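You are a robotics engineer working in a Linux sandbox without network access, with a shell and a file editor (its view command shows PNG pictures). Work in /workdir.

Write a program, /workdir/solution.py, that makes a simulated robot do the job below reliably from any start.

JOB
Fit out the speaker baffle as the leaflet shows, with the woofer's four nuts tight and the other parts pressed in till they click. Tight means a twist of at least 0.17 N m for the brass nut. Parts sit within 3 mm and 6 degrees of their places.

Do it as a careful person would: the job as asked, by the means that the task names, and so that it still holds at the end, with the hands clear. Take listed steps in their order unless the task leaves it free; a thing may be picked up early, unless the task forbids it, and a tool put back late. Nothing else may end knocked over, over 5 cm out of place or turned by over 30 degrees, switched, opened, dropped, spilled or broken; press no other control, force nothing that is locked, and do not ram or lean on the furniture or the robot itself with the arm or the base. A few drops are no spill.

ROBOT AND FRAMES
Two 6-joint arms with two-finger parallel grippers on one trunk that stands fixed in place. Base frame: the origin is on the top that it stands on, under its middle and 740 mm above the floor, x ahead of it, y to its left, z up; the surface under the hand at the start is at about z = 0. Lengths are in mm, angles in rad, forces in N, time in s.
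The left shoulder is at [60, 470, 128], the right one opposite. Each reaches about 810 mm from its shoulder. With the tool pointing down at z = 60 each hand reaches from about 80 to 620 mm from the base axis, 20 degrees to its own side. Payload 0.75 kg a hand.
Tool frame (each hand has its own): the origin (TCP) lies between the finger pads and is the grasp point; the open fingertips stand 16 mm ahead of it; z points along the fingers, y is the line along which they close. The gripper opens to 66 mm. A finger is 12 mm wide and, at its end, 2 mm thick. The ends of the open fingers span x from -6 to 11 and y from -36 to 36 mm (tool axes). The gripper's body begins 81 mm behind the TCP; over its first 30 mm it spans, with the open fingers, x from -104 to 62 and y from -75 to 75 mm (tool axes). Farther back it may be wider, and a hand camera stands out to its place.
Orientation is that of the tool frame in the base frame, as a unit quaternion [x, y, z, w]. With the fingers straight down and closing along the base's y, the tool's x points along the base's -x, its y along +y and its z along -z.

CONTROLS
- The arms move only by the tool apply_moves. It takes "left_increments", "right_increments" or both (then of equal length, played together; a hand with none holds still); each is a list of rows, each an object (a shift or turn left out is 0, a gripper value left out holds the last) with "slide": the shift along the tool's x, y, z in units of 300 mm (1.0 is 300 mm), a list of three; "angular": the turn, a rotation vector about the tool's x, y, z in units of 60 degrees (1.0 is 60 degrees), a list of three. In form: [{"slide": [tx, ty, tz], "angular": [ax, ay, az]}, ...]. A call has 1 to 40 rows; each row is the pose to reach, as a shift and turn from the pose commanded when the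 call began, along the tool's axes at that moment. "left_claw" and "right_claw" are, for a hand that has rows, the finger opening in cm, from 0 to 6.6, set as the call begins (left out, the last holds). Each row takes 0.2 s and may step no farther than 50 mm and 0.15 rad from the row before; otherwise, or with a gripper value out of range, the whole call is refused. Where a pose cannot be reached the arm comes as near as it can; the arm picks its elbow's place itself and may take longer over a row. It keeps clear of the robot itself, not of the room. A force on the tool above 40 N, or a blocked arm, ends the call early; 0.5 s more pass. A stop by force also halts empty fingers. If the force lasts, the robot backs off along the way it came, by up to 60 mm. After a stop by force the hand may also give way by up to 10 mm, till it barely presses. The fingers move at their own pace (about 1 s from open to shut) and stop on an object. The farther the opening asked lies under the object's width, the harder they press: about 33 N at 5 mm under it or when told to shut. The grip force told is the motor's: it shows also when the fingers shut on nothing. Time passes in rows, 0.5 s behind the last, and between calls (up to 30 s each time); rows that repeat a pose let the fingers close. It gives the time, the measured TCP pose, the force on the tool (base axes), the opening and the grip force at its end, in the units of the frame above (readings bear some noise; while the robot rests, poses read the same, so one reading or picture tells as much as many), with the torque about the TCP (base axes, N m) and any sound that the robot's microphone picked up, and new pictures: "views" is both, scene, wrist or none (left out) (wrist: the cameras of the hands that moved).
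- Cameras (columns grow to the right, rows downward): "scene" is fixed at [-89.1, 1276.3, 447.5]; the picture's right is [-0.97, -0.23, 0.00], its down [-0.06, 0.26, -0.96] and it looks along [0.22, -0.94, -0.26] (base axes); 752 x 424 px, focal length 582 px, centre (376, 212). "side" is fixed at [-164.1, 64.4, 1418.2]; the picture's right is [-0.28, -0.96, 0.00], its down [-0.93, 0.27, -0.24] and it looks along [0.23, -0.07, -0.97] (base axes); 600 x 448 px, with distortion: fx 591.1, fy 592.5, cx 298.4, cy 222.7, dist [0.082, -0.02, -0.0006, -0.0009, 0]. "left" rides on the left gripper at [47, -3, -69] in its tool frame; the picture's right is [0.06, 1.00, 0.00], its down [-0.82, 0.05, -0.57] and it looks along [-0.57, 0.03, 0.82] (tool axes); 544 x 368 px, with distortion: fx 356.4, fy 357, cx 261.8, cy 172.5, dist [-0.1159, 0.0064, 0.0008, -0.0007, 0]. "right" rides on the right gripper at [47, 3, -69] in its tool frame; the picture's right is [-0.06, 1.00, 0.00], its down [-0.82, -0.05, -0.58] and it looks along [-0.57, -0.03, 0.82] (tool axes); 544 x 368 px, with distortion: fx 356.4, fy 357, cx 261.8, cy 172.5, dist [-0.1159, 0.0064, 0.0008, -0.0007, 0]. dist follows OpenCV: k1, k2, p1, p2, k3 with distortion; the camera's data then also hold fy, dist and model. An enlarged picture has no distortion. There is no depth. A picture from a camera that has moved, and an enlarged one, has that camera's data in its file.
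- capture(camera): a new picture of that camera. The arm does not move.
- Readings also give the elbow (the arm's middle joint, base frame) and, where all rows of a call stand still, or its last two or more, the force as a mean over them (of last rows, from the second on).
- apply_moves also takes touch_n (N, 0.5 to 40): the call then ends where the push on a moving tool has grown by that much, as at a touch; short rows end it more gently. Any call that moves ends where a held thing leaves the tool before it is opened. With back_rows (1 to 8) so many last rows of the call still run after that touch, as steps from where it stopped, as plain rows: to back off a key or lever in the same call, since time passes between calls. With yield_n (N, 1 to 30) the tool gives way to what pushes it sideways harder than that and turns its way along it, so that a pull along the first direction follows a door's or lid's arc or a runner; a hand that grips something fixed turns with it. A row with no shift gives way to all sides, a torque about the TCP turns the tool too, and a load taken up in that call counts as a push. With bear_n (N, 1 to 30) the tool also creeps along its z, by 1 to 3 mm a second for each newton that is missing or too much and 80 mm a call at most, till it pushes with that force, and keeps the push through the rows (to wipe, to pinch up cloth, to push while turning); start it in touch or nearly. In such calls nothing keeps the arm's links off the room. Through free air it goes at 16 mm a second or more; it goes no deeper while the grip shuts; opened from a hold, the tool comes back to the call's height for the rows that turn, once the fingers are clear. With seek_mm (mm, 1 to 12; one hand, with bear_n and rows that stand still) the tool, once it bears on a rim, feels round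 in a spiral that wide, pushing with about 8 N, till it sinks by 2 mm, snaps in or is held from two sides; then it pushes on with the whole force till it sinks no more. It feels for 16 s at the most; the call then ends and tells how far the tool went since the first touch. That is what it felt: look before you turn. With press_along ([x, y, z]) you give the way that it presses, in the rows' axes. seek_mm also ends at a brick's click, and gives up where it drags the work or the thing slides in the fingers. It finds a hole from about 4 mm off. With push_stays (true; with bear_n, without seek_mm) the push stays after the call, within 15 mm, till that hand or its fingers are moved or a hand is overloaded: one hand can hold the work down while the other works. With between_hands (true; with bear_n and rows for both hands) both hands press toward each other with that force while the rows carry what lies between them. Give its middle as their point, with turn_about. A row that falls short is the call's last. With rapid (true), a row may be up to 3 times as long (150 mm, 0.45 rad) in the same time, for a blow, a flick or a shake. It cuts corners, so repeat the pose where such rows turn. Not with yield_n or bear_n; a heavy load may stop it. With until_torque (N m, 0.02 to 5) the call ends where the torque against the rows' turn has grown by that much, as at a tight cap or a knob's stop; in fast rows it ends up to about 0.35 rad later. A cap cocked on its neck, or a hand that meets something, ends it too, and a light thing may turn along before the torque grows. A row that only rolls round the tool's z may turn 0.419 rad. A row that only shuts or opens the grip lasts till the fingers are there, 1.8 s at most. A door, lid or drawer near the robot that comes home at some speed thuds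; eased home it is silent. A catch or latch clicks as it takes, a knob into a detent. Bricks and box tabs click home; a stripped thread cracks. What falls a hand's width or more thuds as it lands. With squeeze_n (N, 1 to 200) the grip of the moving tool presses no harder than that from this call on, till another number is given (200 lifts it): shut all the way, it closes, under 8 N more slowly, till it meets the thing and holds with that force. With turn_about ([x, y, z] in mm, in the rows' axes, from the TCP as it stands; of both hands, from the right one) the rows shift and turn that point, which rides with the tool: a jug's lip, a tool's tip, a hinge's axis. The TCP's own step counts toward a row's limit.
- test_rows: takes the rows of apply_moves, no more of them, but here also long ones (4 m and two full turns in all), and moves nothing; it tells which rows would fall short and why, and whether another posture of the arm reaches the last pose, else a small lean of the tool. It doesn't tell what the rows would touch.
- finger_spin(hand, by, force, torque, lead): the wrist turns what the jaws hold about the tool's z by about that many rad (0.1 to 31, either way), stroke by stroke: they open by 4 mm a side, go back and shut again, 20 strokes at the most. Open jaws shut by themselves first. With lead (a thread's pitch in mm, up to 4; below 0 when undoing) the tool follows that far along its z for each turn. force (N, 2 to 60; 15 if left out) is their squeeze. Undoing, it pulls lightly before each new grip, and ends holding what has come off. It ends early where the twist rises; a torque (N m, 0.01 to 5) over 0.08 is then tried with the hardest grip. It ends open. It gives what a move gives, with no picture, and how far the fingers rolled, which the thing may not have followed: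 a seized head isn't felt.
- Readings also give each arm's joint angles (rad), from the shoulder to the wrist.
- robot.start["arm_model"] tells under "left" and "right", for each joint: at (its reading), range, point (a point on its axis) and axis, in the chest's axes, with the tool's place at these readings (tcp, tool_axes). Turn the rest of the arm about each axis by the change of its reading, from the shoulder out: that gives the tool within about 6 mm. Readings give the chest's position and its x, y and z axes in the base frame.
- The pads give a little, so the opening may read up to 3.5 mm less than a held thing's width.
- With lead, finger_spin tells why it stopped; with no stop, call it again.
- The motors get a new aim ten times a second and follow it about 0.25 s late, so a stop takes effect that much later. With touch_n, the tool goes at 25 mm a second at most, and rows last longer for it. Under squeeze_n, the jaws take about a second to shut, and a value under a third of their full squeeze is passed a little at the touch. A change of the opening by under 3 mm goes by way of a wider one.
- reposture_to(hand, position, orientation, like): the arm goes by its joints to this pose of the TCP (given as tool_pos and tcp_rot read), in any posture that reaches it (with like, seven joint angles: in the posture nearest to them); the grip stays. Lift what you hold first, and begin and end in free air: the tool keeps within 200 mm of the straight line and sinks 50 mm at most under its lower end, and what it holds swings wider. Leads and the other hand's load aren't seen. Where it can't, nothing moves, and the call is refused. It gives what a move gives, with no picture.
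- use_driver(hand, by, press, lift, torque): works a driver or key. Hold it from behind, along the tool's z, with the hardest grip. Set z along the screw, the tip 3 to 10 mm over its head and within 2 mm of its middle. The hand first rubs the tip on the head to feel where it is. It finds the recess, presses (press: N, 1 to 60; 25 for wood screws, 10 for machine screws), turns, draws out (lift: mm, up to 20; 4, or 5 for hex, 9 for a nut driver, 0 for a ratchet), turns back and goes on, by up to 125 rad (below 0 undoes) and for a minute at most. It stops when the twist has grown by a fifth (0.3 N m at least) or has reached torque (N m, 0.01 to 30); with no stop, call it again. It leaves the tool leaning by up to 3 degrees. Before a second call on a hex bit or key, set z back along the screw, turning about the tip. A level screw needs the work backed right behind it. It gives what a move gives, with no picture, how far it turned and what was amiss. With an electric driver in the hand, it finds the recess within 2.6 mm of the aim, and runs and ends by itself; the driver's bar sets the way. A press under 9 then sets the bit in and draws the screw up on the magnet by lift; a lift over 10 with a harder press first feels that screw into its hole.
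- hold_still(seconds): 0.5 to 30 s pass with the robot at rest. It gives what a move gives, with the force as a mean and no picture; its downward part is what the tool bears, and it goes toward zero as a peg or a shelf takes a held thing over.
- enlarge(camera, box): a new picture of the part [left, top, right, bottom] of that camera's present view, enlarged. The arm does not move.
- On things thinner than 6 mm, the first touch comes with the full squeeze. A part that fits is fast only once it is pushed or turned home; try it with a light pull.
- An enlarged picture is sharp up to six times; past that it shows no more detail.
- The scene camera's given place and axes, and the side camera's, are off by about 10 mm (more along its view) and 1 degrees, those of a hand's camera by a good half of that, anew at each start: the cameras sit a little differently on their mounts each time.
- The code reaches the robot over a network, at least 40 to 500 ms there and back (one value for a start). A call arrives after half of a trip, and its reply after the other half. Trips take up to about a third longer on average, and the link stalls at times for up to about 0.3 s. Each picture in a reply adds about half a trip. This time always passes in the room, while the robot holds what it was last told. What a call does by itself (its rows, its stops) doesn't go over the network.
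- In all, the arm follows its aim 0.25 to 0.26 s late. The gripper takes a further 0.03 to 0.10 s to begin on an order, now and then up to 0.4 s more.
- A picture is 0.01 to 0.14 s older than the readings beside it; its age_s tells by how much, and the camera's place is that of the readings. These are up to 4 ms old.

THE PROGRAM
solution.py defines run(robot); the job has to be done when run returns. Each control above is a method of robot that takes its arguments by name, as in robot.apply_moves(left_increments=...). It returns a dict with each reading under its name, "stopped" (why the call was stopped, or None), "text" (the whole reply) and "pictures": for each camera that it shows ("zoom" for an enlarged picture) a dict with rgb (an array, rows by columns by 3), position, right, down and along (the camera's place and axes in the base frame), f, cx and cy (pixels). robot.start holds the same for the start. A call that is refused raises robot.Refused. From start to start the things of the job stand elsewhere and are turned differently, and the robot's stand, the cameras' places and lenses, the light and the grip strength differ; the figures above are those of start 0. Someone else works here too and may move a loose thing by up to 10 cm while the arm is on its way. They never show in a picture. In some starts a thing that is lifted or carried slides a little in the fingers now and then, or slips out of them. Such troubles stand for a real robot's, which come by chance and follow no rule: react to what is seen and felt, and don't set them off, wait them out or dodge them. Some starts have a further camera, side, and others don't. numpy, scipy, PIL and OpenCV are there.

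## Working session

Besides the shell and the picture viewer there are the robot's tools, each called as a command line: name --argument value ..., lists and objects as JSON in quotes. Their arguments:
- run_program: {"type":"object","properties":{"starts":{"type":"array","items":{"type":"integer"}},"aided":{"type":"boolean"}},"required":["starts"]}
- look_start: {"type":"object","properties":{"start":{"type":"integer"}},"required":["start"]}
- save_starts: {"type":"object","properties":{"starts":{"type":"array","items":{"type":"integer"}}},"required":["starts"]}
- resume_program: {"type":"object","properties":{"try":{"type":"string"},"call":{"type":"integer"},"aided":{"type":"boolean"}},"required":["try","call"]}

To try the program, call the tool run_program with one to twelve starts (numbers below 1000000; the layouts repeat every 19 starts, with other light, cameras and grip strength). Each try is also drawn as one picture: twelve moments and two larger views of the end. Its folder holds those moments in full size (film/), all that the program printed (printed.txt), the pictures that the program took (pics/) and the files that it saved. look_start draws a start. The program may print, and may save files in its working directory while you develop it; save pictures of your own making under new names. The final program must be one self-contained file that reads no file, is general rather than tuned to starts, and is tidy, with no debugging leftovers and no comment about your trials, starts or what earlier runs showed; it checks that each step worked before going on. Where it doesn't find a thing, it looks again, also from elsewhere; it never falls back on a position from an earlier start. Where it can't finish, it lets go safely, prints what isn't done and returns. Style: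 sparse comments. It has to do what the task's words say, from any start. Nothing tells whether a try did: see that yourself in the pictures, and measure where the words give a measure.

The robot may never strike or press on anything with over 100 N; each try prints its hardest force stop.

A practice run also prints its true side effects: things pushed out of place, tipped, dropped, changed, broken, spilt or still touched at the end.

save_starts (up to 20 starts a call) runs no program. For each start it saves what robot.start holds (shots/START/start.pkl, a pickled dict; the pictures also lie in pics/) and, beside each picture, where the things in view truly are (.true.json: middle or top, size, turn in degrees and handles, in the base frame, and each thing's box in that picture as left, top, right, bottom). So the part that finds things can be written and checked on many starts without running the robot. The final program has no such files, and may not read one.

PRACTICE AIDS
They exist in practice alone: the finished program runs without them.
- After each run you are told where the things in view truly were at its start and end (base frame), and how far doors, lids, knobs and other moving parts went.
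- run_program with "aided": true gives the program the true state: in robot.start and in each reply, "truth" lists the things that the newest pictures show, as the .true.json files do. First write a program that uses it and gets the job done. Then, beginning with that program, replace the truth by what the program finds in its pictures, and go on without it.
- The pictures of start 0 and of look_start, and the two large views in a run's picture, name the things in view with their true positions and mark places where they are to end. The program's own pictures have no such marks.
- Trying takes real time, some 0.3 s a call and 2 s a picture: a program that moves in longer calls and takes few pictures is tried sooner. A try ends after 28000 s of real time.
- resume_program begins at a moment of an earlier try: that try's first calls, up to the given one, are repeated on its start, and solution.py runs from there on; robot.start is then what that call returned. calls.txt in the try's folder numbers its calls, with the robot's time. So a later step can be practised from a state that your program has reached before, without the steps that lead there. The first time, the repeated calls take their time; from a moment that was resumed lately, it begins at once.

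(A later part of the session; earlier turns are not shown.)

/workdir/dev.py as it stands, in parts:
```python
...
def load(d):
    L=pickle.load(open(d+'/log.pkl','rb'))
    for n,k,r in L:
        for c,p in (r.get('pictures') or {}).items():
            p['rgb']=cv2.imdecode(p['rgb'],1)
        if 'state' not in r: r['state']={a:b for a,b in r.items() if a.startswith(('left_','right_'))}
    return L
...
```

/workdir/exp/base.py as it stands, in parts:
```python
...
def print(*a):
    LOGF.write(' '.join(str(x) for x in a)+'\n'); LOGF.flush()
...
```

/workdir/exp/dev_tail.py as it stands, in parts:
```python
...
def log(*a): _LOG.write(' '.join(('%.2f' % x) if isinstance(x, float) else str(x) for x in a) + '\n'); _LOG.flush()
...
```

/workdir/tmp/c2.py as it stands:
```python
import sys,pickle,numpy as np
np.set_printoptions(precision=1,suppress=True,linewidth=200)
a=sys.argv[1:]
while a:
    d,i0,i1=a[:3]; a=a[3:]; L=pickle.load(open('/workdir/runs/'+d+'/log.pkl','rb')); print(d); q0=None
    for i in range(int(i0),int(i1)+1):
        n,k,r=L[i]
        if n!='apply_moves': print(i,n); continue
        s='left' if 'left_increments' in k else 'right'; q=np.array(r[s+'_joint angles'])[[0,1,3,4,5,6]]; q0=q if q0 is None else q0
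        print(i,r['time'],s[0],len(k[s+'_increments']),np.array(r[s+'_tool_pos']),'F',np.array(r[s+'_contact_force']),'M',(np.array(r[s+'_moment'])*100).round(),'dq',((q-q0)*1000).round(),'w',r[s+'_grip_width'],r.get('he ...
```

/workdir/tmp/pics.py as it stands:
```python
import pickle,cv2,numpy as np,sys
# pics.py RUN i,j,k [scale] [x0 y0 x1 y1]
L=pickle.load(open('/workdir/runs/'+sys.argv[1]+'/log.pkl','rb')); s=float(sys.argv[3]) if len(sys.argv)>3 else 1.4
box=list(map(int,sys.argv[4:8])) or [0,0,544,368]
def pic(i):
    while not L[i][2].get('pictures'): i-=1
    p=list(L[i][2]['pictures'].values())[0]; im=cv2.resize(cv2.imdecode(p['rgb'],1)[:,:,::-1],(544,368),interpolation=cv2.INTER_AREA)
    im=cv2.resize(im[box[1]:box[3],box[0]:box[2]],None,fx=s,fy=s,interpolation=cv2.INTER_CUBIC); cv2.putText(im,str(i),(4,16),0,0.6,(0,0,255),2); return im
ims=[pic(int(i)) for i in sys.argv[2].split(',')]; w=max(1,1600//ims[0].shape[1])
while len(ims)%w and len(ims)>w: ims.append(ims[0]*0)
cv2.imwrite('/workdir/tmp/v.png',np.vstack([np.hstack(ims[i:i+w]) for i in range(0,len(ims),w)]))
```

```bash
cd /workdir; python3 tmp/c2.py 027_start40 226 256 027_start44 116 129 027_start44 255 268 027_start45 142 153 027_start40 114 129| cut -c1-170;  grep -a -n "stopped\|force" runs/027_start55/out.txt | cut -c1-300 | head; python3 tmp/pics.py 027_start40 228,253,257 0.97
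```

```text
027_start40
226 322.1 r 11 [ 193.2 -102.6   97.1] F [-2.1 -4.1 -0.6] M [-10.   4.   1.] dq [0. 0. 0. 0. 0. 0.] w 11.1  
227 capture
228 323.6 r 3 [197.4 -94.4  88.4] F [0.5 1.3 2.1] M [-11.   8.  -2.] dq [  0.  16.   7.  -4. -63. -13.] w 11.1  
229 capture
230 324.5 r 1 [197.  -95.4  85.3] F [0.3 1.5 1.8] M [-9.  2. -4.] dq [  0.  19.  14.  -2. -68.  -9.] w 11.1  
231 325.3 r 1 [196.9 -95.6  84.2] F [0.7 1.2 2.2] M [ 3. -3.  2.] dq [  0.  21.  14.  -2. -68.  -9.] w 11.1  
232 326.1 r 1 [196.9 -96.4  83. ] F [0.4 1.3 0.5] M [5. 2. 0.] dq [ -2.  23.  16.  -2. -68.  -9.] w 11.1  
233 326.8 r 1 [196.6 -97.1  80.8] F [-0.2  0.3  1.9] M [ 1. -3.  4.] dq [ -2.  28.  18.  -2. -68.  -9.] w 11.1  
234 327.6 r 1 [196.5 -97.6  78.9] F [ 0.6 -0.7  2. ] M [ 4.  2. -1.] dq [ -2.  32.  18.  -2. -68.  -9.] w 11.1  
235 328.3 r 1 [196.4 -97.7  77.2] F [-0.4 -1.   1.2] M [-6.  4. -1.] dq [ -2.  37.  18.  -2. -68.  -9.] w 11.0  
236 329.1 r 1 [196.5 -97.4  76.8] F [0.  0.3 0.9] M [-11.   5.   0.] dq [ -2.  37.  20.  -2. -70.  -9.] w 11.0  
237 329.9 r 1 [196.5 -97.3  75.6] F [0.9 0.9 1.8] M [-15.   7.   0.] dq [ -2.  39.  21.  -2. -77.  -9.] w 11.0  
238 330.6 r 1 [196.7 -96.8  74. ] F [1.1 1.2 1.7] M [-15.   3.   0.] dq [ -2.  40.  23.  -2. -80.  -9.] w 11.0  
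239 331.4 r 1 [196.3 -97.5  72.6] F [1.3 1.4 2.3] M [-13.   7.  -1.] dq [  0.  42.  27.  -2. -85.  -9.] w 11.0  
240 332.1 r 1 [196.4 -97.   71.1] F [1.  1.6 6.7] M [-14.   5.   2.] dq [  0.  44.  30.  -2. -91.  -7.] w 11.0  
241 332.9 r 1 [195.7 -98.2  69.3] F [0.8 2.  2.7] M [-7.  0.  0.] dq [  0.  44.  35.  -2. -96.  -6.] w 11.0  
242 333.7 r 1 [195.7 -98.   67.8] F [0.8 2.2 3.8] M [-20.   6.   3.] dq [   0.   46.   41.   -2. -103.   -6.] w 11.1 snap 
243 334.4 r 1 [195.7 -98.   67.6] F [ 1.1  2.8 14.2] M [-25.   6.  -2.] dq [   0.   46.   41.   -2. -105.   -6.] w 11.0 pop 
244 335.2 r 1 [195.7 -98.   67.6] F [ 0.7  3.7 15. ] M [-20.   0.   3.] dq [   0.   46.   41.   -2. -105.   -6.] w 11.0  
245 336.0 r 1 [195.8 -98.1  67.6] F [ 1.   3.8 16.9] M [-7. -4.  2.] dq [   0.   44.   42.   -4. -106.   -6.] w 11.0  
246 336.7 r 1 [195.8 -98.1  67.6] F [ 1.4  3.9 20.6] M [-4. -1. -1.] dq [   0.   44.   42.   -4. -108.   -6.] w 11.0  
247 337.5 r 1 [195.6 -98.   67.6] F [-0.2  0.1  3.8] M [ 0.  0. -2.] dq [   0.   44.   44.   -2. -108.   -6.] w 11.0  
248 354.6 r 5 [194.9 -99.5  66.6] F [  8.5 -12.8  10.6] M [ 3. -3.  1.] dq [  14.   33.   61.  -30. -126.   26.] w 11.1  
249 355.4 r 1 [195.  -99.5  66.5] F [ 9.  -9.  13.4] M [ -6. -13.   1.] dq [  14.   33.   61.  -30. -126.   24.] w 11.1  
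250 356.6 r 1 [190.  -98.8  65.3] F [ 6.1 -8.4 14.9] M [-31. -17.  -8.] dq [  21.   37.   61.  -21. -124.   26.] w 23.7 snap 
251 358.4 r 6 [173.5 -93.5 102.4] F [ 0.5 -1.2 -3.2] M [15. -7.  6.] dq [ 52.   2. -22.   5.  19.  29.] w 22.0 pop 
252 capture
253 359.9 r 4 [195.6 -95.7 105.1] F [-0.9  2.4 -0.8] M [-9.  8. -4.] dq [  0.   2. -31.   0.   9.  -7.] w 30.1  
254 capture
255 361.8 r 6 [192.8 -98.2  87.2] F [1.4 1.9 1.2] M [-6.  3.  3.] dq [  7.  16.  13.  -4. -44.   1.] w 0.0  
256 362.6 r 1 [193.  -98.   85.2] F [1.4 1.  3.4] M [-14.   4.   0.] dq [  7.  19.  14.  -4. -49.   1.] w 0.0  
027_start44
116 214.1 r 1 [378.2 -38.   81.4] F [ 6.8  8.7 -0.2] M [-8.  9. -3.] dq [0. 0. 0. 0. 0. 0.] w 40.2  
117 215.0 r 1 [378.2 -38.   81.4] F [6.8 9.  0.5] M [-10.  12.  -1.] dq [ 0. -2.  2.  0. -2.  0.] w 40.2  
118 215.9 r 1 [378.3 -37.9  81.4] F [4.9 8.1 0.2] M [-10.  11.  -1.] dq [  0.  -5.  11.   0. -11.   0.] w 40.2  
119 216.8 r 1 [378.3 -37.9  81.3] F [6.2 7.2 0.9] M [-14.  13.   1.] dq [  0.  -9.  16.   0. -16.   0.] w 40.2  
120 217.8 r 1 [378.3 -37.9  81.3] F [6.4 6.5 1.9] M [-13.  10.   3.] dq [  0.  -9.  18.   0. -20.   0.] w 40.2  
121 218.7 r 1 [378.3 -37.9  81.3] F [5.5 5.6 3.4] M [-15.  11.  -1.] dq [  0. -12.  23.   0. -23.   0.] w 40.2  
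122 219.6 r 1 [378.4 -37.9  81.3] F [5.  6.3 5. ] M [-15.   8.  -5.] dq [  0. -16.  28.   0. -30.   0.] w 40.2  
123 220.5 r 1 [378.4 -38.   81.3] F [6.  7.9 7.7] M [-10.   2.   4.] dq [  0. -16.  28.   0. -30.   0.] w 40.2  
124 221.4 r 1 [378.3 -38.1  81.2] F [ 4.6  7.6 11.2] M [-9.  7.  4.] dq [  0. -18.  33.  -2. -35.   0.] w 40.2  
125 222.3 r 1 [378.2 -38.2  81.3] F [6.  8.  3.7] M [-7.  6.  4.] dq [  2. -23.  42.  -2. -42.   0.] w 40.2  
126 229.2 r 5 [381.2 -38.1  66.8] F [-1.2 -1.9  2.1] M [ 10. -25.  -2.] dq [  -2.  -25.   93.   -4. -116.    0.] w 40.2 snap, pop stopped in row 5 (right hand): it sank a
127 230.1 r 1 [381.2 -38.1  66.7] F [2.7 3.9 8.2] M [-4.  2.  0.] dq [  -2.  -25.   93.   -4. -117.    0.] w 40.2  
128 231.5 r 1 [381.  -38.5  66. ] F [-1.3 -2.2 -0.6] M [ 8. -2. -3.] dq [  -2.  -25.   96.   -4. -119.    0.] w 52.3  
129 233.4 r 6 [379.2 -40.6 108.7] F [-0.6  0.  -3.7] M [15. -4. -2.] dq [ -2. -52.   2.  -4.  14.   0.] w 52.3  
027_start44
255 372.2 r 1 [241.3 -38.2  77.8] F [1.4 1.  1.7] M [-9.  8.  1.] dq [0. 0. 0. 0. 0. 0.] w 11.0  
256 373.3 r 1 [240.8 -38.2  76.7] F [0.4 1.2 1.8] M [-13.   6.   1.] dq [ 2.  0.  4.  0. -5.  0.] w 11.0  
257 374.2 r 1 [240.9 -38.1  75.1] F [1.  0.8 2.6] M [-17.   6.  -1.] dq [  2.   0.   9.   0. -12.   0.] w 11.0  
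258 375.1 r 1 [240.7 -38.3  74. ] F [0.4 0.7 2. ] M [-9.  5.  0.] dq [  2.   2.  12.   0. -16.   2.] w 11.0  
259 376.1 r 1 [240.8 -37.9  73.3] F [1.1 0.4 1.3] M [-14.   7.  -1.] dq [  2.   2.  14.   0. -21.   2.] w 11.0  
260 377.0 r 1 [240.5 -38.8  70.6] F [0.2 2.  2.1] M [-18.   3.   1.] dq [  2.   2.  21.   0. -28.   5.] w 11.0  
261 377.9 r 1 [240.7 -38.6  70.2] F [1.3 1.4 2.1] M [-13.   6.   1.] dq [  2.   2.  23.   0. -32.   5.] w 11.0  
262 378.9 r 1 [240.9 -38.5  69.5] F [1.4 0.  1.9] M [-13.   8.   1.] dq [  2.   3.  25.   0. -35.   5.] w 11.0  
263 379.8 r 1 [240.9 -38.7  67.7] F [1.8 0.9 3.5] M [-16.  10.  -3.] dq [  2.   3.  30.   0. -42.   5.] w 11.0  
264 380.7 r 1 [241.  -38.7  66.8] F [ 0.3 -0.7  3.9] M [-13.   8.  -1.] dq [  0.   5.  32.   0. -46.   5.] w 11.0 snap 
265 382.1 r 1 [240.9 -38.8  66.3] F [-1.3 -1.4  0.3] M [-3. -2.  4.] dq [  0.   5.  33.   2. -47.   5.] w 21.8 pop 
266 384.0 r 6 [240.9 -38.1 110.1] F [ 0.1  0.2 -3.1] M [12. -6.  1.] dq [  2. -30. -63.   2.  92.   5.] w 21.8  
267 capture
268 385.7 r 3 [243.2 -37.  107.4] F [1.2 1.6 1.6] M [-13.   1.  -1.] dq [ -7. -30. -52.  12.  70.  -5.] w 29.7  
027_start45
142 230.4 r 1 [ 362.7 -128.    93.2] F [-1.7 -2.2  0.6] M [ 1.  3. -1.] dq [0. 0. 0. 0. 0. 0.] w 0.0  
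143 231.2 r 1 [ 362.7 -128.    93. ] F [-0.3 -1.6  2. ] M [-6. 11.  2.] dq [0. 2. 0. 0. 0. 0.] w 0.0  
144 232.0 r 1 [ 363.1 -127.5   92.1] F [0.4 0.1 1.8] M [-9. 12.  3.] dq [ 0.  2.  0.  0. -5.  0.] w 0.0  
145 232.8 r 1 [ 363.1 -127.5   90.6] F [0.7 0.9 2.1] M [-14.   8.   3.] dq [  0.   3.   6.   1. -12.   3.] w 0.0  
146 233.6 r 1 [ 362.9 -127.9   89. ] F [0.6 2.  2.4] M [-12.   8.   3.] dq [  0.   3.  11.   1. -17.   3.] w 0.0  
147 234.4 r 1 [ 362.7 -128.2   86.9] F [1.1 1.  2.3] M [-15.   9.  -1.] dq [ -2.   5.  14.   1. -23.   2.] w 0.0  
148 235.2 r 1 [ 363.3 -127.8   85.9] F [0.7 1.1 2.2] M [-15.   2.   0.] dq [ -2.   7.  16.   1. -28.   2.] w 0.0  
149 236.0 r 1 [ 363.  -128.2   84.3] F [0.2 0.9 2.1] M [-15.   8.  -2.] dq [ -2.   7.  21.   1. -31.   2.] w 0.0  
150 236.9 r 1 [ 363.2 -128.    82.7] F [0.3 1.1 2.6] M [-15.   5.   5.] dq [ -2.  10.  21.   3. -35.   2.] w 0.0  
151 237.7 r 1 [ 363.1 -128.1   82.2] F [ 0.7  1.5 12.7] M [-18.  15.  -2.] dq [ -2.  10.  23.   3. -37.   2.] w 0.0 snap, pop 
152 238.5 r 1 [ 363.1 -128.3   82.4] F [-1.2 -1.5  4. ] M [-1.  2. -1.] dq [ -4.  10.  23.   7. -35.   0.] w 0.0  
153 240.3 r 6 [ 363.2 -128.   112.7] F [ 0.4  0.  -2.8] M [12. -6.  0.] dq [ -4. -11. -50.   5.  72.   0.] w 0.0  
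027_start40
114 185.3 r 1 [333.4 -95.2  81.1] F [3.7 4.7 0. ] M [-14.   4.   1.] dq [0. 0. 0. 0. 0. 0.] w 41.7  
115 186.1 r 1 [332.8 -96.   79. ] F [ 4.4  5.6 -0.4] M [-10.   4.  -2.] dq [ 0.  0.  9.  0. -9.  0.] w 41.7  
116 186.8 r 1 [332.4 -96.2  77.9] F [ 3.7  5.2 -0.7] M [-14.   4.   1.] dq [  2.   0.  13.   0. -12.   0.] w 41.7  
117 187.8 r 1 [332.6 -95.7  77.7] F [ 3.6  4.  -1.3] M [-15.   7.   1.] dq [  2.   0.  14.   0. -17.   0.] w 41.7  
118 188.6 r 1 [332.5 -95.5  77. ] F [4.4 4.1 0. ] M [-15.  10.   2.] dq [  2.  -2.  18.   0. -21.   0.] w 41.7  
119 189.3 r 1 [332.8 -95.   76.8] F [3.7 3.8 0.3] M [-13.   3.   2.] dq [  2.  -2.  18.   0. -24.   0.] w 41.7  
120 190.1 r 1 [333.4 -95.6  75.9] F [4.4 4.7 3.6] M [-13.   8.  -2.] dq [  0.  -2.  21.   0. -30.   0.] w 41.7  
121 190.9 r 1 [333.4 -95.7  75.9] F [3.4 2.5 0.9] M [-7.  6. -1.] dq [  0.  -2.  23.  -1. -30.   1.] w 41.7  
122 191.8 r 1 [333.5 -95.8  75.8] F [3.  3.4 3. ] M [-13.   7.   1.] dq [  0.  -2.  23.  -1. -31.   1.] w 41.7  
123 192.5 r 1 [333.4 -95.9  74.6] F [2.7 2.5 0.8] M [ 10. -14.   1.] dq [  0.  -2.  28.  -1. -37.   1.] w 41.7 pop 
124 193.3 r 1 [333.4 -96.   74.4] F [4.3 4.6 2.8] M [-9. -4.  1.] dq [  0.  -2.  28.   0. -37.   1.] w 41.7  
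125 194.0 r 1 [333.4 -96.   74.3] F [3.7 3.4 1.2] M [10.  1.  2.] dq [  0.  -2.  28.   0. -38.   1.] w 41.7  
126 194.8 r 1 [333.8 -96.1  72.9] F [5.2 3.7 2.8] M [-5. -2.  1.] dq [  0.   0.  30.   0. -40.   1.] w 41.7  
127 196.1 r 1 [332.3 -97.2  71.2] F [1.4 3.  0.1] M [-2. -2.  2.] dq [  0.   1.  35.   0. -40.   1.] w 52.6 snap 
128 197.8 r 6 [330.4 -99.1 123.5] F [ 0.3 -0.3 -2.9] M [13. -4. -6.] dq [  0. -62. -48.   0. 100.   5.] w 52.6  
129 capture
```

View /workdir/tmp/v.png

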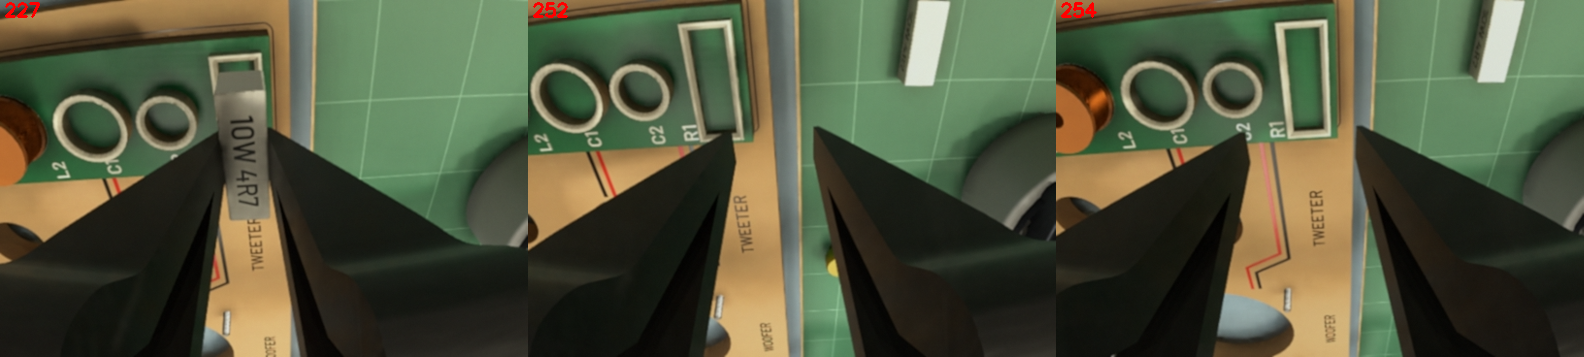

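```bash
cd /workdir; python3 - <<'E'
import pickle,glob
L=pickle.load(open('runs/027_start40/log.pkl','rb'))
for i in (248,249,250): print(i,L[i][1],'\n',L[i][2]['text'][:900],'\n')
L=pickle.load(open('runs/027_start44/log.pkl','rb'))
print(L[126][2]['text'][:600])
L=pickle.load(open('runs/027_start55/log.pkl','rb'))
for i,(n,k,r) in enumerate(L):
    if r.get('stopped'): print(i,r['time'],r['stopped'])
E
grep -a sought runs/0[12]*/out.txt | cut -c1-330
```

```text
248 {'bear_n': 9, 'seek_mm': 4, 'press_along': [-0.035393222426017834, -0.04039850576326718, 0.998556598565348], 'right_increments': [{'slide': [0.0, 0.0, 0.0], 'angular': [0.0, 0.0, 0.0]}, {'slide': [0.0, 0.0, 0.0], 'angular': [0.0, 0.0, 0.0]}, {'slide': [0.0, 0.0, 0.0], 'angular': [0.0, 0.0, 0.0]}, {'slide': [0.0, 0.0, 0.0], 'angular': [0.0, 0.0, 0.0]}, {'slide': [0.0, 0.0, 0.0], 'angular': [0.0, 0.0, 0.0]}]} 
 time: 354.6
left_tool_pos: [275.7, 436.6, 247.5]
left_tcp_rot: [-0.002, 0.985, 0.001, -0.175]
left_contact_force: [-0.2, -0.3, -0.7]
left_mean force: [0.0, 0.05, -0.02]
left_moment: [-0.02, 0.0, -0.01]
left_grip_width: 65.9
left_finger_force: 0.0
left_joint angles: [0.117, -0.239, 0.0, 1.806, 0.042, 1.927, 0.126]
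left_elbow: [47.0, 471.3, 433.7]
right_tool_pos: [194.9, -99.5, 66.6]
right_tcp_rot: [-0.701, 0.712, -0.007, -0.016]
right_contact_force: [8.5, -12.8, 10.6]
right_mean force: [2.29, -0.78, 9.8]
right_moment: [0.03, -0.03, 0.01]
right_grip_width: 11.1
right_finger_force: 19.9
right_joint angles: [1.222, 0.258, 0.0, 1.785, 0.0, 1.134, -0.335]
right_elbow: [105.5, -344.0, 403.6]
right joints allow a turn about the tool's z of: [3.316, -2.618]
the right tool went since the first touch: [-1.0, -1.1, -0.7]
chest position: [-0.1, 0.2, 127.9]
chest axes: [[1.0, 0.0, 0.0001], [0.0, 1.0,  

249 {'right_increments': [{'slide': [0.00486057414146605, 0.0020125861496255006, 0.01092489280281446], 'angular': [-0.003472522686559014, 0.008654368781245451, 0.00020181520776369263]}]} 
 time: 355.4
left_tool_pos: [275.7, 436.6, 247.5]
left_tcp_rot: [-0.002, 0.985, 0.001, -0.175]
left_contact_force: [-0.3, 0.6, -1.4]
left_moment: [-0.02, 0.03, 0.01]
left_grip_width: 65.9
left_finger_force: 0.0
left_joint angles: [0.117, -0.239, 0.0, 1.806, 0.042, 1.927, 0.126]
left_elbow: [47.0, 471.3, 433.7]
right_tool_pos: [195.0, -99.5, 66.5]
right_tcp_rot: [-0.703, 0.711, -0.007, -0.016]
right_contact_force: [9.0, -9.0, 13.4]
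right_moment: [-0.06, -0.13, 0.01]
right_grip_width: 11.1
right_finger_force: 20.9
right_joint angles: [1.222, 0.258, 0.0, 1.785, 0.0, 1.134, -0.337]
right_elbow: [105.5, -344.0, 403.6]
right joints allow a turn about the tool's z of: [3.316, -2.618]
chest position: [-0.1, 0.2, 127.9]
chest axes: [[1.0, 0.0, 0.0001], [0.0, 1.0, 0.0], [-0.0001, 0.0, 1.0]] 

250 {'right_increments': [{'slide': [-0.0024009817619829715, -0.0011584637158635284, -0.0053150761689992505], 'angular': [0.0017377140500745018, -0.004326590448199419, -0.0010563238762907345]}], 'right_claw': 2.2} 
 time: 356.6
left_tool_pos: [275.7, 436.6, 247.5]
left_tcp_rot: [-0.002, 0.985, 0.001, -0.175]
left_contact_force: [-0.4, -0.4, 0.0]
left_moment: [0.0, 0.02, -0.02]
left_grip_width: 65.9
left_finger_force: 0.0
left_joint angles: [0.117, -0.239, 0.0, 1.806, 0.042, 1.927, 0.126]
left_elbow: [47.0, 471.3, 433.7]
right_tool_pos: [190.0, -98.8, 65.3]
right_tcp_rot: [-0.703, 0.711, -0.005, -0.02]
right_contact_force: [6.1, -8.4, 14.9]
right_moment: [-0.31, -0.17, -0.08]
right_grip_width: 23.7
right_finger_force: 3.2
right_joint angles: [1.229, 0.262, 0.0, 1.785, 0.009, 1.136, -0.335]
right_elbow: [106.1, -346.1, 402.4]
right joints allow a turn about the tool's z of: [3.316, -2.618]
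chest position: [-0.1, 0.2, 127.9]
chest axes: [[1.0, 0.0, 0.0001], [0.0, 1.0, 0.0], [-0.0001, 0.0, 1.0]]
heard: snap 

time: 229.2
left_tool_pos: [274.6, 437.3, 249.1]
left_tcp_rot: [0.004, 0.983, 0.001, -0.185]
left_contact_force: [0.3, -0.9, -0.4]
left_mean force: [0.01, -0.06, -0.08]
left_moment: [0.04, 0.02, 0.02]
left_grip_width: 66.2
left_finger_force: 0.1
left_joint angles: [0.117, -0.232, 0.0, 1.798, 0.042, 1.946, 0.115]
left_elbow: [47.4, 469.9, 432.0]
right_tool_pos: [381.2, -38.1, 66.8]
right_tcp_rot: [-0.48, 0.877, 0.013, 0.022]
right_contact_force: [-1.2, -1.9, 2.1]
right_mean force: [0.6, 0.4, 6.5]
right_moment: [0.1, -0.25, -0.02]
right_grip_width: 40.2
right_finger_force: 32.6
right_joint angle
265 319.4 stopped in row 1 (right hand): the force on the tool passed its limit at 47 N (the readings are from after the stop); the commanded pose is now the measured one
runs/012_start20/out.txt:  sought [2.7 4.6 3.8] F[0.2 0.1 2.5] Mz 0.01 w 32.8/29 t 939 the right tool went since the first touch: [0.1, 0.3, -5.0] | stopped in row 5 (right hand): it sank and bears again, or is held from two sides;=
runs/012_start20/out.txt:  sought [ 0.7  0.4 -0. ] F[1.2 3.3 2.6] Mz 0.00 w 36.7/29 t 982 the right tool went since the first touch: [-0.4, -1.3, -8.1] | heard: snap | stopped in row 5 (right hand): it sank and bears again, or is held from two sides;=
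runs/012_start20/out.txt:  sought [-0.1  1.2 -0.1] F[0.5 1.3 7.1] Mz 0.03 w 53.4/29 t 1016 the right tool went since the first touch: [-0.2, 0.2, -6.1] | stopped in row 5 (right hand): it sank and bears again, or is held from two sides;=
runs/012_start20/out.txt:  sought [1.2 0.9 2.2] F[0.4 0.2 0.8] Mz 0.00 w 41.4/29 t 1058 the right tool went since the first touch: [0.5, -1.2, -11.4] | stopped in row 5 (right hand): it sank and bears again, or is held from two sides;=
runs/012_start20/out.txt:  sought [1.1 1.3 9.6] F[-1.7 -1.7 -0.7] Mz -0.01 w 28.2/29 t 1124 the right tool went since the first touch: [-0.1, -0.6, -1.2] | heard: snap | stopped in row 5 (right hand): it sank and bears again, or is held from two sides;=
runs/012_start20/out.txt:  sought [ 0.1  0.4 -0.4] F[-1.1 -2.4  4.3] Mz 0.02 w 10.7/29 t 1223 the right tool went since the first touch: [-0.6, 0.1, -3.6] | heard: snap, pop | stopped in row 5 (right hand): it sank and bears again, or is held from two sides;=
runs/012_start20/out.txt:  sought [ 1.   0.3 -0.2] F[0.2 0.  0.4] Mz 0.00 w 20.5/29 t 1347 the right tool went since the first touch: [-0.2, -0.2, -5.2] | heard: snap | stopped in row 5 (right hand): it sank and bears again, or is held from two sides;=
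runs/012_start21/out.txt:  sought [ 1.6 -2.7 -3.5] F[ 1.3 -9.8 12.6] Mz -0.02 w 20.9/33 t 596 the left tool went since the first touch: [1.1, -1.5, -2.3]
runs/012_start21/out.txt:  sought [ 1.1  0.4 -0.9] F[0.6 3.1 1.7] Mz 0.04 w 36.7/32 t 1007 the right tool went since the first touch: [0.1, -0.6, -7.9] | heard: snap | stopped in row 5 (right hand): it sank and bears again, or is held from two sides;=
runs/012_start21/out.txt:  sought [ 0.5  0.9 -1.5] F[ -0.4 -11.7  13.2] Mz -0.03 w 40.2/31 t 1149 the right tool went since the first touch: [0.3, 1.4, -2.2] | heard: snap, pop
runs/012_start22/out.txt:  sought [ 0.5 -0.6 -0.2] F[-1.9  1.6  1.5] Mz 0.04 w 32.8/33 t 1061 the left tool went since the first touch: [-0.2, 0.4, -1.0] | heard: snap | stopped in row 5 (left hand): it sank and bears again, or is held from two sides;=
runs/012_start22/out.txt:  sought [ 0.8  1.  -0.3] F[0.7 3.5 3.1] Mz 0.03 w 36.8/33 t 1110 the right tool went since the first touch: [-0.2, -0.4, -0.8] | heard: snap | stopped in row 5 (right hand): it sank and bears again, or is held from two sides;=
runs/012_start22/out.txt:  sought [ 2.2  2.8 -1.6] F[-1.7 -3.5 -2.2] Mz -0.03 w 41.4/32 t 1213 the right tool went since the first touch: [1.0, 1.6, -10.6] | heard: snap, pop | stopped in row 5 (right hand): it sank and bears again, or is held from two sides;=
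runs/012_start22/out.txt:  sought [-0.1  0.9 -0.8] F[ 0.  -0.5  2.3] Mz -0.01 w 10.9/33 t 1337 the right tool went since the first touch: [-0.8, -0.1, -3.6] | heard: snap | stopped in row 5 (right hand): it sank and bears again, or is held from two sides;=
runs/012_start22/out.txt:  sought [ 1.9  1.6 -1.7] F[-0.4 -2.7  0.2] Mz 0.01 w 20.5/33 t 1434 the right tool went since the first touch: [1.9, -1.3, -7.3] | heard: snap | stopped in row 5 (right hand): it sank and bears again, or is held from two sides;=
runs/012_start24/out.txt:  sought [ 0.6 -1.1  0. ] F[ 2.2 -2.6  5.6] Mz -0.02 w 32.4/33 t 939 the left tool went since the first touch: [-1.1, 1.3, -13.2] | heard: snap | stopped in row 5 (left hand): it sank and bears again, or is held from two sides;=
runs/012_start24/out.txt:  sought [-1.1  0.1  0. ] F[0.8 3.3 3.4] Mz -0.01 w 36.9/33 t 986 the right tool went since the first touch: [-0.3, -0.2, -0.8] | heard: snap | stopped in row 5 (right hand): it sank and bears again, or is held from two sides;=
runs/012_start24/out.txt:  sought [0. 1. 4.] F[0.7 2.4 2.7] Mz 0.00 w 53.4/33 t 1024 the right tool went since the first touch: [-0.3, -0.2, -5.9] | heard: snap | stopped in row 5 (right hand): it sank and bears again, or is held from two sides;=
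runs/012_start24/out.txt:  sought [1.1 0.6 0.2] F[ 0.2 -0.1  2.4] Mz -0.04 w 40.4/31 t 1069 the right tool went since the first touch: [0.2, 0.3, -6.9] | heard: pop, snap | stopped in row 5 (right hand): it sank and bears again, or is held from two sides;=
runs/012_start24/out.txt:  sought [1.5 0.9 7.4] F[-1.2 -1.9  3.9] Mz 0.02 w 28.7/34 t 1148 the right tool went since the first touch: [-0.8, 1.3, -2.9] | heard: snap | stopped in row 5 (right hand): it sank and bears again, or is held from two sides;=
runs/012_start24/out.txt:  sought [ 0.9  0.7 -0.4] F[ 0.1 -0.4  3.9] Mz 0.03 w 14.6/33 t 1256 the right tool went since the first touch: [0.0, 0.0, -4.2] | heard: snap | stopped in row 5 (right hand): it sank and bears again, or is held from two sides;=
runs/012_start24/out.txt:  sought [ 1.   0.3 -2.1] F[0.2 0.2 2.8] Mz -0.02 w 20.3/33 t 1301 the right tool went since the first touch: [1.0, -3.1, -7.1] | heard: snap | stopped in row 5 (right hand): it sank and bears again, or is held from two sides;=
runs/012_start26/out.txt:  sought [ 2.5 -1.5 -4.9] F[ 1.2 -4.4 12. ] Mz 0.00 w 20.3/33 t 708 the left tool went since the first touch: [1.2, -1.2, -4.1]
runs/012_start29/out.txt:  sought [3.2 1.9 0. ] F[-0.5 -1.7 -1.1] Mz -0.04 w 55.7/33 t 456 the right tool went since the first touch: [0.1, -0.4, -15.3] | stopped in row 5 (right hand): it sank and bears again, or is held from two sides;=
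runs/012_start29/out.txt:  sought [2.5 2.3 0.6] F[-1.4 -1.2  0.5] Mz -0.03 w 20.4/33 t 714 the right tool went since the first touch: [0.8, 0.5, -5.2] | stopped in row 5 (right hand): it sank and bears again, or is held from two sides;=
runs/012_start29/out.txt:  sought [-0.4 -0.4  1.2] F[1.  1.4 2.3] Mz 0.01 w 20.5/33 t 1108 the right tool went since the first touch: [-2.6, -2.3, -8.6] | stopped in row 5 (right hand): it sank and bears again, or is held from two sides;=
runs/012_start29/out.txt:  sought [-1.2 -0.7  2.4] F[-0.7 -0.7  2. ] Mz 0.05 w 32.7/33 t 1292 the right tool went since the first touch: [-3.6, -3.5, -10.6] | stopped in row 5 (right hand): it sank and bears again, or is held from two sides;=
runs/012_start29/out.txt:  sought [-0.7  0.9  0.3] F[ 0.  -0.7  2.4] Mz -0.06 w 36.4/33 t 1339 the right tool went since the first touch: [-0.1, -0.1, -6.5] | heard: snap | stopped in row 5 (right hand): it sank and bears again, or is held from two sides;=
runs/012_start31/out.txt:  sought [ 2.  -1.9 -1.8] F[-3.3 -6.6  1.8] Mz 0.10 w 55.3/20 t 245 the left tool went since the first touch: [1.0, 1.4, -2.5]
runs/012_start31/out.txt:  sought [ 0.6  0.  -2.4] F[-2.3 -2.   0.7] Mz 0.00 w 20.6/21 t 532 the right tool went since the first touch: [0.0, -2.8, -9.5] | stopped in row 5 (right hand): it sank and bears again, or is held from two sides;=
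runs/012_start33/out.txt:  sought [-1.5 -0.1 -1.3] F[-0.2  6.2 -1.5] Mz 0.02 w 55.2/28 t 193 the left tool went since the first touch: [-3.1, 1.2, -1.3]
runs/012_start33/out.txt:  sought [ 1.5 -1.6 -1.9] F[-8.1 13.5 12.8] Mz 0.01 w 20.0/28 t 245 the left tool went since the first touch: [0.9, -1.4, -2.6]
runs/012_start33/out.txt:  sought [ 0.8 -1.5 -0.5] F[ 0.1 -1.   0.4] Mz 0.03 w 20.4/28 t 578 the left tool went since the first touch: [1.0, 2.7, -8.5] | stopped in row 5 (left hand): it sank and bears again, or is held from two sides;=
runs/012_start33/out.txt:  sought [0.1 1.1 0.3] F[0.4 1.5 8. ] Mz 0.08 w 53.3/28 t 926 the right tool went since the first touch: [-0.1, 0.5, -1.2] | stopped in row 5 (right hand): it sank and bears again, or is held from two sides;=
runs/012_start33/out.txt:  sought [0.8 0.3 3.5] F[-2.3 -2.5 -3. ] Mz 0.03 w 40.9/28 t 964 the right tool went since the first touch: [0.1, -0.8, -9.2] | stopped in row 5 (right hand): it sank and bears again, or is held from two sides;=
runs/012_start33/out.txt:  sought [ 0.4  0.7 -0.9] F[-0.8 -1.7  0.8] Mz 0.01 w 14.9/28 t 1177 the right tool went since the first touch: [0.1, 0.1, -4.6] | heard: snap | stopped in row 5 (right hand): it sank and bears again, or is held from two sides;=
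runs/012_start33/out.txt:  sought [ 1.1  0.6 -0.5] F[-1.5 -0.6 -1. ] Mz -0.02 w 20.4/28 t 1218 the right tool went since the first touch: [-0.3, -0.2, -5.3] | heard: snap | stopped in row 5 (right hand): it sank and bears again, or is held from two sides;=
runs/012_start35/out.txt:  sought [ 1.2 -1.2 -0.3] F[-0.2 -0.3 -1.6] Mz 0.02 w 32.5/33 t 820 the left tool went since the first touch: [0.3, 0.5, -11.5] | heard: snap | stopped in row 5 (left hand): it sank and bears again, or is held from two sides;=
runs/012_start35/out.txt:  sought [ 0.4 -1.   0.2] F[ 1.7 -1.  -1.7] Mz -0.15 w 36.6/33 t 891 the left tool went since the first touch: [-0.2, 0.5, -0.8] | heard: snap | stopped in row 5 (left hand): it sank and bears again, or is held from two sides;=
runs/012_start35/out.txt:  sought [0.7 0.9 0.5] F[-0.6  2.7 -7.6] Mz -0.13 w 53.6/33 t 935 the left tool went since the first touch: [-0.3, 1.7, -6.9] | heard: snap | stopped in row 5 (left hand): it sank and bears again, or is held from two sides;=
runs/012_start35/out.txt:  sought [1.3 1.  2.5] F[-0.3 -1.5 -0.1] Mz -0.02 w 40.1/32 t 985 the right tool went since the first touch: [0.1, -0.7, -9.5] | heard: pop | stopped in row 5 (right hand): it sank and bears again, or is held from two sides;=
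runs/012_start35/out.txt:  sought [ 0.6  0.6 -0.1] F[-1.7 -3.  -2.3] Mz 0.00 w 28.1/33 t 1032 the right tool went since the first touch: [0.4, -0.9, -9.7] | heard: snap, pop | stopped in row 5 (right hand): it sank and bears again, or is held from two sides;=
runs/012_start35/out.txt:  sought [ 0.4 -0.4  0.7] F[ 0.1 -1.1  2.3] Mz -0.01 w 20.7/33 t 1276 the left tool went since the first touch: [0.1, 0.0, -3.9] | heard: snap | stopped in row 5 (left hand): it sank and bears again, or is held from two sides;=
runs/027_start40/out.txt:  sought [-1.3 -1.5  1.2] F[  8.5 -12.8  10.6] Mz 0.01 w 11.1/20 t 355 the right tool went since the first touch: [-1.0, -1.1, -0.7]
runs/027_start44/out.txt:  sought [0.6 0.3 0.2] F[-1.2 -1.9  2.1] Mz -0.02 w 40.2/33 t 229 the right tool went since the first touch: [2.9, 0.3, -14.2] | heard: snap, pop | stopped in row 5 (right hand): it sank and bears again, or is held from two sides;=
```

```bash
cd /workdir; grep -av crept runs/027_start55/out.txt | cut -c1-240 | sed -n '/DONE small coil/,/DONE resistor/p'; python3 tmp/c2.py 027_start55 250 280 | cut -c1-150;  python3 tmp/pics.py 027_start55 250,268,271 0.97
```

```text
DONE small coil clicks 3 282.80
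 recognise resistor moved [-0.8 -1.3 -1.2] foot [ 301.6 -579.9    8.2] tilt 0.49 0.85 162
  truth T[295, -580, 17] tilt 0 yaw 87 288.00
resistor right final 2.05 lean 0.00 to [  0.  -75.1  11. ] tilt 0.00 t 288.00
 before grasp [ 0.4 -0.2  0.2 -0.1 -0.   0.3] 0.83 160 T[295, -580, 17] tilt 0 yaw 87
 gripped 11.10 of 12 [1.  0.4 1.6] F[-0.9  0.1  2.4] Mz 0.01 w 11.1/21 t 296 
 in hand [-0.  -0.1 -0.6 -0.2 -0.6  0.3] [ 2.4 -0.1 22. ] 0.78 121 11.10
 carrier [ 0.4  0.5 -2.2] yaw -89.83 z 9.42 0.81 463 0.78 258
 in hand [ 0.  -0.  -0.  -0.1 -0.  -0.1] [ 2.4 -0.1 21.9] 0.73 121 11.10
 carrier [0.2 0.3 0.4] yaw -89.77 z 9.84 0.77 367 0.71 236
 hover [-1.3  0.7 16.9] [ 0.1  0.1 -0.1] F[ 0.8 -0.1  2.9] Mz 0.03 w 11.1/21 t 307 
 carrier [-0.5 -0.8  0.1] yaw -89.63 z 9.96 0.81 713 0.81 282
 review [-0.3 -0.1  0.6] tilt 0.15 0.81 137 T[240, -339, 54] tilt 0 yaw -90 T[315, -220, 29] tilt 0 yaw -90
 carrier [ 0.5  0.3 -0.3] yaw -89.82 z 9.65 0.81 748 0.79 274
 review [-0.4 -0.3  0.4] tilt 0.21 0.82 146 T[240, -339, 54] tilt 0 yaw -90 T[315, -220, 29] tilt 0 yaw -90
DONE resistor clicks 4 332.50
027_start55
250 307.6 r 1 [ 240.6 -339.7   79.9] F [-0.1  0.2  2. ] M [-7. 12. -1.] dq [0. 0. 0. 0. 0. 0.] w 11.1  
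251 308.3 r 1 [ 240.8 -340.    78.2] F [0.4 1.  2.8] M [-9. 15. -1.] dq [-2.  1.  4.  0. -7.  0.] w 11.1  
252 309.1 r 1 [ 240.8 -340.2   77.1] F [-0.3  1.   2.8] M [-9. 15. -4.] dq [ -2.   3.   7.   0. -12.   0.] w 11.1  
253 309.9 r 1 [ 241.2 -339.7   75.1] F [0.  0.4 1.5] M [-8. 11. -3.] dq [ -2.  10.   9.   0. -21.   0.] w 11.1  
254 310.7 r 1 [ 240.9 -339.8   74. ] F [-0.2  0.4  2. ] M [-13.  11.   1.] dq [ -7.  12.  11.   7. -24. -11.] w 11.1  
255 311.5 r 1 [ 241.2 -339.6   72.7] F [-0.2  0.4  1.8] M [-8. 17. -3.] dq [ -7.  19.  11.   7. -28. -11.] w 11.1  
256 312.3 r 1 [ 240.8 -339.7   71.5] F [0.1 0.5 2.8] M [-11.  13.   3.] dq [ -7.  19.  16.   7. -33. -11.] w 11.1  
257 313.1 r 1 [ 240.8 -339.9   70.2] F [0.9 0.9 3.6] M [-11.  15.  -3.] dq [ -7.  20.  18.   7. -38. -11.] w 11.1  
258 313.9 r 1 [ 241.  -340.1   68.4] F [0.  0.7 3.5] M [-10.  13.  -2.] dq [ -7.  24.  23.   7. -47. -11.] w 11.1  
259 314.6 r 1 [ 241. -340.   68.] F [0.5 0.9 6.3] M [-17.  13.   0.] dq [ -7.  24.  23.   7. -48. -11.] w 11.1  
260 315.4 r 1 [ 240.1 -339.9   65.9] F [2.1 2.2 4.7] M [-7.  3. -1.] dq [ -2.  29.  26.   0. -55.  -2.] w 11.1  
261 316.2 r 1 [ 240.3 -339.8   65.2] F [-0.6  2.3 11.5] M [-5.  6.  1.] dq [ -2.  31.  28.   2. -59.  -4.] w 11.1  
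262 317.0 r 1 [ 240.3 -339.9   65.1] F [ 0.   0.4 17.8] M [-4.  5. -3.] dq [ -2.  31.  30.   2. -61.  -4.] w 11.1  
263 317.8 r 1 [ 240.3 -339.9   65. ] F [-0.2  0.2 20.3] M [-14.  17.  -2.] dq [ -2.  31.  30.   2. -61.  -4.] w 11.1  
264 318.6 r 1 [ 240.3 -339.9   64.9] F [-0.6  0.3 28.4] M [-14.  23.  -1.] dq [ -2.  31.  30.   2. -61.  -4.] w 11.1  
265 319.4 r 1 [ 239.8 -339.8   65.3] F [ 0.3 -0.5  1.3] M [ 10. -18.   4.] dq [  0.  27.  31.   2. -62.  -4.] w 13.2  stopped in row 1 (right hand): t
266 321.2 r 6 [ 238.3 -340.1  114.4] F [ 1.1  0.2 -3.7] M [  8. -19.   2.] dq [  2. -67. -73.   4. 142.  -2.] w 13.0  
267 capture
268 322.6 r 3 [ 240.4 -338.9  102.2] F [0.8 0.4 3. ] M [-9. 15. -2.] dq [-11. -37. -54.  16.  96. -12.] w 29.9  
269 capture
270 324.4 r 5 [ 241.3 -337.7   88.4] F [0.1 0.6 2.1] M [-13.  14.   1.] dq [ -9. -11. -24.  16.  35. -12.] w 0.0  
271 325.2 r 1 [ 241.3 -337.9   86.2] F [0.3 0.4 2.3] M [-10.  14.   6.] dq [ -9.  -9. -17.  16.  27. -12.] w 0.0  
272 326.0 r 1 [ 241.8 -337.5   84.3] F [-0.4  0.8  3.2] M [-15.  13.   2.] dq [ -9.  -2. -16.  16.  16. -12.] w 0.0  
273 326.8 r 1 [ 241.8 -338.1   82.9] F [ 0.9 -0.5  2.8] M [-7. 15. -2.] dq [ -4.   0. -12.   9.  11.  -4.] w 0.0  
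274 327.6 r 1 [ 241.4 -338.3   80.5] F [ 0.6 -0.2  2.4] M [-8. 16. -3.] dq [-4.  3. -7.  7.  2. -4.] w 0.0  
275 328.4 r 1 [ 240.6 -338.4   79.2] F [0.2 0.6 1.8] M [-8. 16.  0.] dq [-2.  3. -2.  7. -3. -2.] w 0.0  
276 329.2 r 1 [ 239.9 -338.5   77.7] F [0.1 0.6 2.8] M [-17.  14.   1.] dq [ -7.   5.   4.  14.  -7. -11.] w 0.0  
277 329.9 r 1 [ 240.4 -338.3   75.8] F [-1.1 -0.2  2.3] M [-13.  13.  -1.] dq [ -7.  12.   5.  14. -17. -11.] w 0.0 snap 
278 330.7 r 1 [ 240.4 -338.3   75.6] F [1.3 0.3 4.9] M [-13.  14.   0.] dq [ -7.  12.   5.  16. -17. -11.] w 0.0  
279 332.5 r 6 [ 240.9 -337.5  111.4] F [ 0.8  1.2 -3.6] M [ 12. -17.   1.] dq [ -5. -55. -73.  16. 123. -11.] w 0.0  
280 test_rows
```

View /workdir/tmp/v.png

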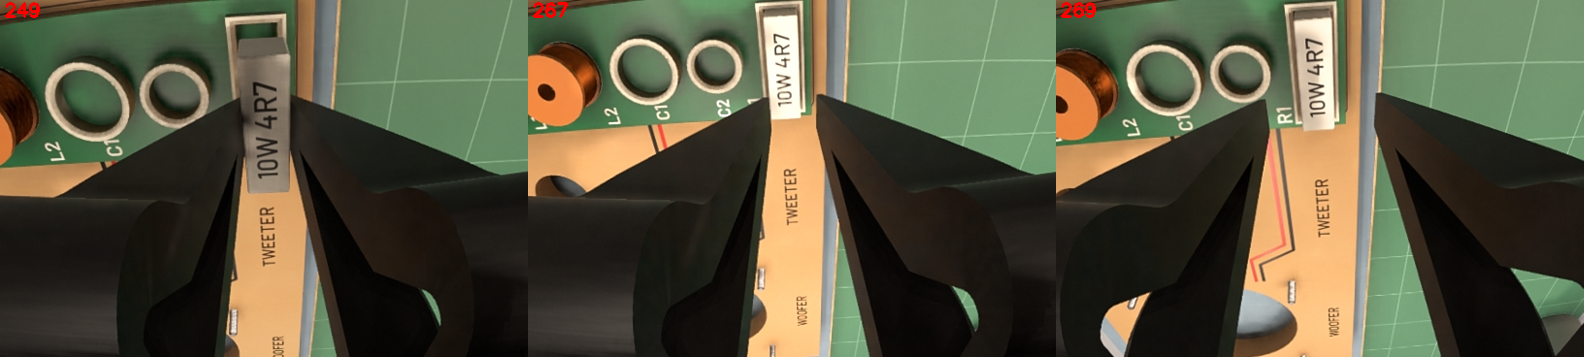

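```bash
cd /workdir; cat > tmp/ev2.py <<'E'
import sys,re
for d in sys.argv[1:]:
    out=[]
    for l in open(d+'/out.txt',errors='replace'):
        if l.startswith('DONE') and 'nut' not in l and 'woofer' not in l: out.append('<'+re.sub(r'(\w)\w* (?=\w+ cl)',r'\1',l[5:]).split(' cl')[0][:6]+'>'+l.split('clicks')[1].split()[0]+' |')
        elif ' review' in l and out is not None: out.append('.')
        elif 'crept' in l and 'heard' in l:
            out.append('%s(h%s F%s)'%(l.split('heard: ')[1].split(' |')[0].strip().replace(', ','+').replace('pop','POP').replace('snap','s'),l.split(']')[0].split()[-1],l.split('met ')[1].split()[0].split('.')[0]))
    print(d[5:],re.sub(r'(\. ){4,}','',' '.join(out)))
E
python3 tmp/ev2.py runs/024_start*
```

```text
024_start39 s(h0.6 F3) . <ptube>1 | s(h0.4 F1) . <tweete>2 | s(h1.2 F7) . <cboard>3 | . . s(h0.2 F5) <lcoil>4 | . . s(h0.7 F0) <scoil>5 | s(h-0.8 F6) . <resist>6 | s(h-0.7 F3) . <scapac>7 | s(h0.1 F8) . <lcapac>8 |
024_start40 s(h0.1 F-0) . <ptube>1 | s(h-0.1 F10) . <tweete>2 | s(h1.6 F-0) . <cboard>3 | . . s+POP(h0.8 F7) . s(h1.8 F7) <lcoil>4 | . . s(h0.8 F3) <scoil>5 |
024_start43 s(h0. F10) . <ptube>1 | s(h0.1 F1) . <tweete>2 | s(h0.6 F6) . <cboard>3 | . . s(h1.1 F4) <lcoil>4 | . . s(h0.9 F-1) <scoil>5 | s(h0.7 F6) . . s(h1.8 F6) <resist>6 | s(h-0.9 F8) . <scapac>7 | s(h0.3 F6) . <lcapac>8 |
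024_start44 s(h-0.3 F9) . <ptube>1 | s(h-0.5 F10) . <tweete>2 | s(h0.5 F9) . <cboard>3 | . . s(h0.4 F9) . s(h1.5 F7) <lcoil>4 | . . s(h0.8 F11) <scoil>5 | s(h1.2 F3) . <resist>6 | s(h-1.5 F8) . <scapac>7 | s(h1.2 F6) . <lcapac>8 |
024_start45 s(h-0.3 F0) . <ptube>1 | s(h-0.1 F10) . <tweete>2 | s(h0.7 F7) . <cboard>3 | . . s(h-0. F6) <lcoil>4 | . . s(h0.3 F6) <scoil>5 | POP(h0.7 F0) s+s(h-0.6 F6) . . s(h1. F5) <resist>6 | POP(h6.7 F-1) s(h2.8 F4) s(h-0.1 F5) . <scapac>7 | s(h0.6 F7) . <lcapac>8 |
024_start48 s(h-0.2 F10) . <ptube>1 | s(h0.3 F7) . <tweete>2 | s(h1.1 F5) . <cboard>3 | . . s(h0.7 F5) <lcoil>4 | . . s(h1.6 F0) <scoil>5 | s(h-0.2 F0) . <resist>6 | s(h0.3 F4) . <scapac>7 | s(h0.4 F9) . <lcapac>8 |
024_start50 s(h-0.2 F2) . <ptube>1 | s(h-0.1 F13) . <tweete>2 | s(h1.1 F9) . <cboard>3 | . . s(h0.5 F8) . s(h1.9 F7) <lcoil>4 | . . s(h0.7 F1) <scoil>5 | s(h-0.1 F1) . <resist>6 | s(h-0.9 F11) s(h1.4 F9) <scapac>7 | s(h0.6 F6) . <lcapac>8 |
024_start53 s(h0.4 F4) . <ptube>1 | s(h-0.4 F14) . <tweete>2 |
024_start54 s(h-0.7 F4) . <ptube>1 | s(h-0.4 F6) . <tweete>2 | s(h1.1 F9) . <cboard>3 | . . s(h0.7 F6) . s(h1.8 F14) <lcoil>4 | . . s(h1. F0) <scoil>5 | s(h-0.2 F4) . <resist>6 | s(h-1.5 F7) . . s(h1.6 F7) <scapac>7 | s(h1. F8) . <lcapac>8 |
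024_start55 s(h-0.3 F3) . <ptube>1 | s(h-0. F5) . <tweete>2 | s(h0.8 F5) . <cboard>3 | . . s(h1. F4) <lcoil>4 | . . s(h0.7 F2) <scoil>5 | . . s(h1.5 F0) <resist>6 | s(h-0.1 F7) . <scapac>7 | s(h0.1 F6) . <lcapac>8 |
```

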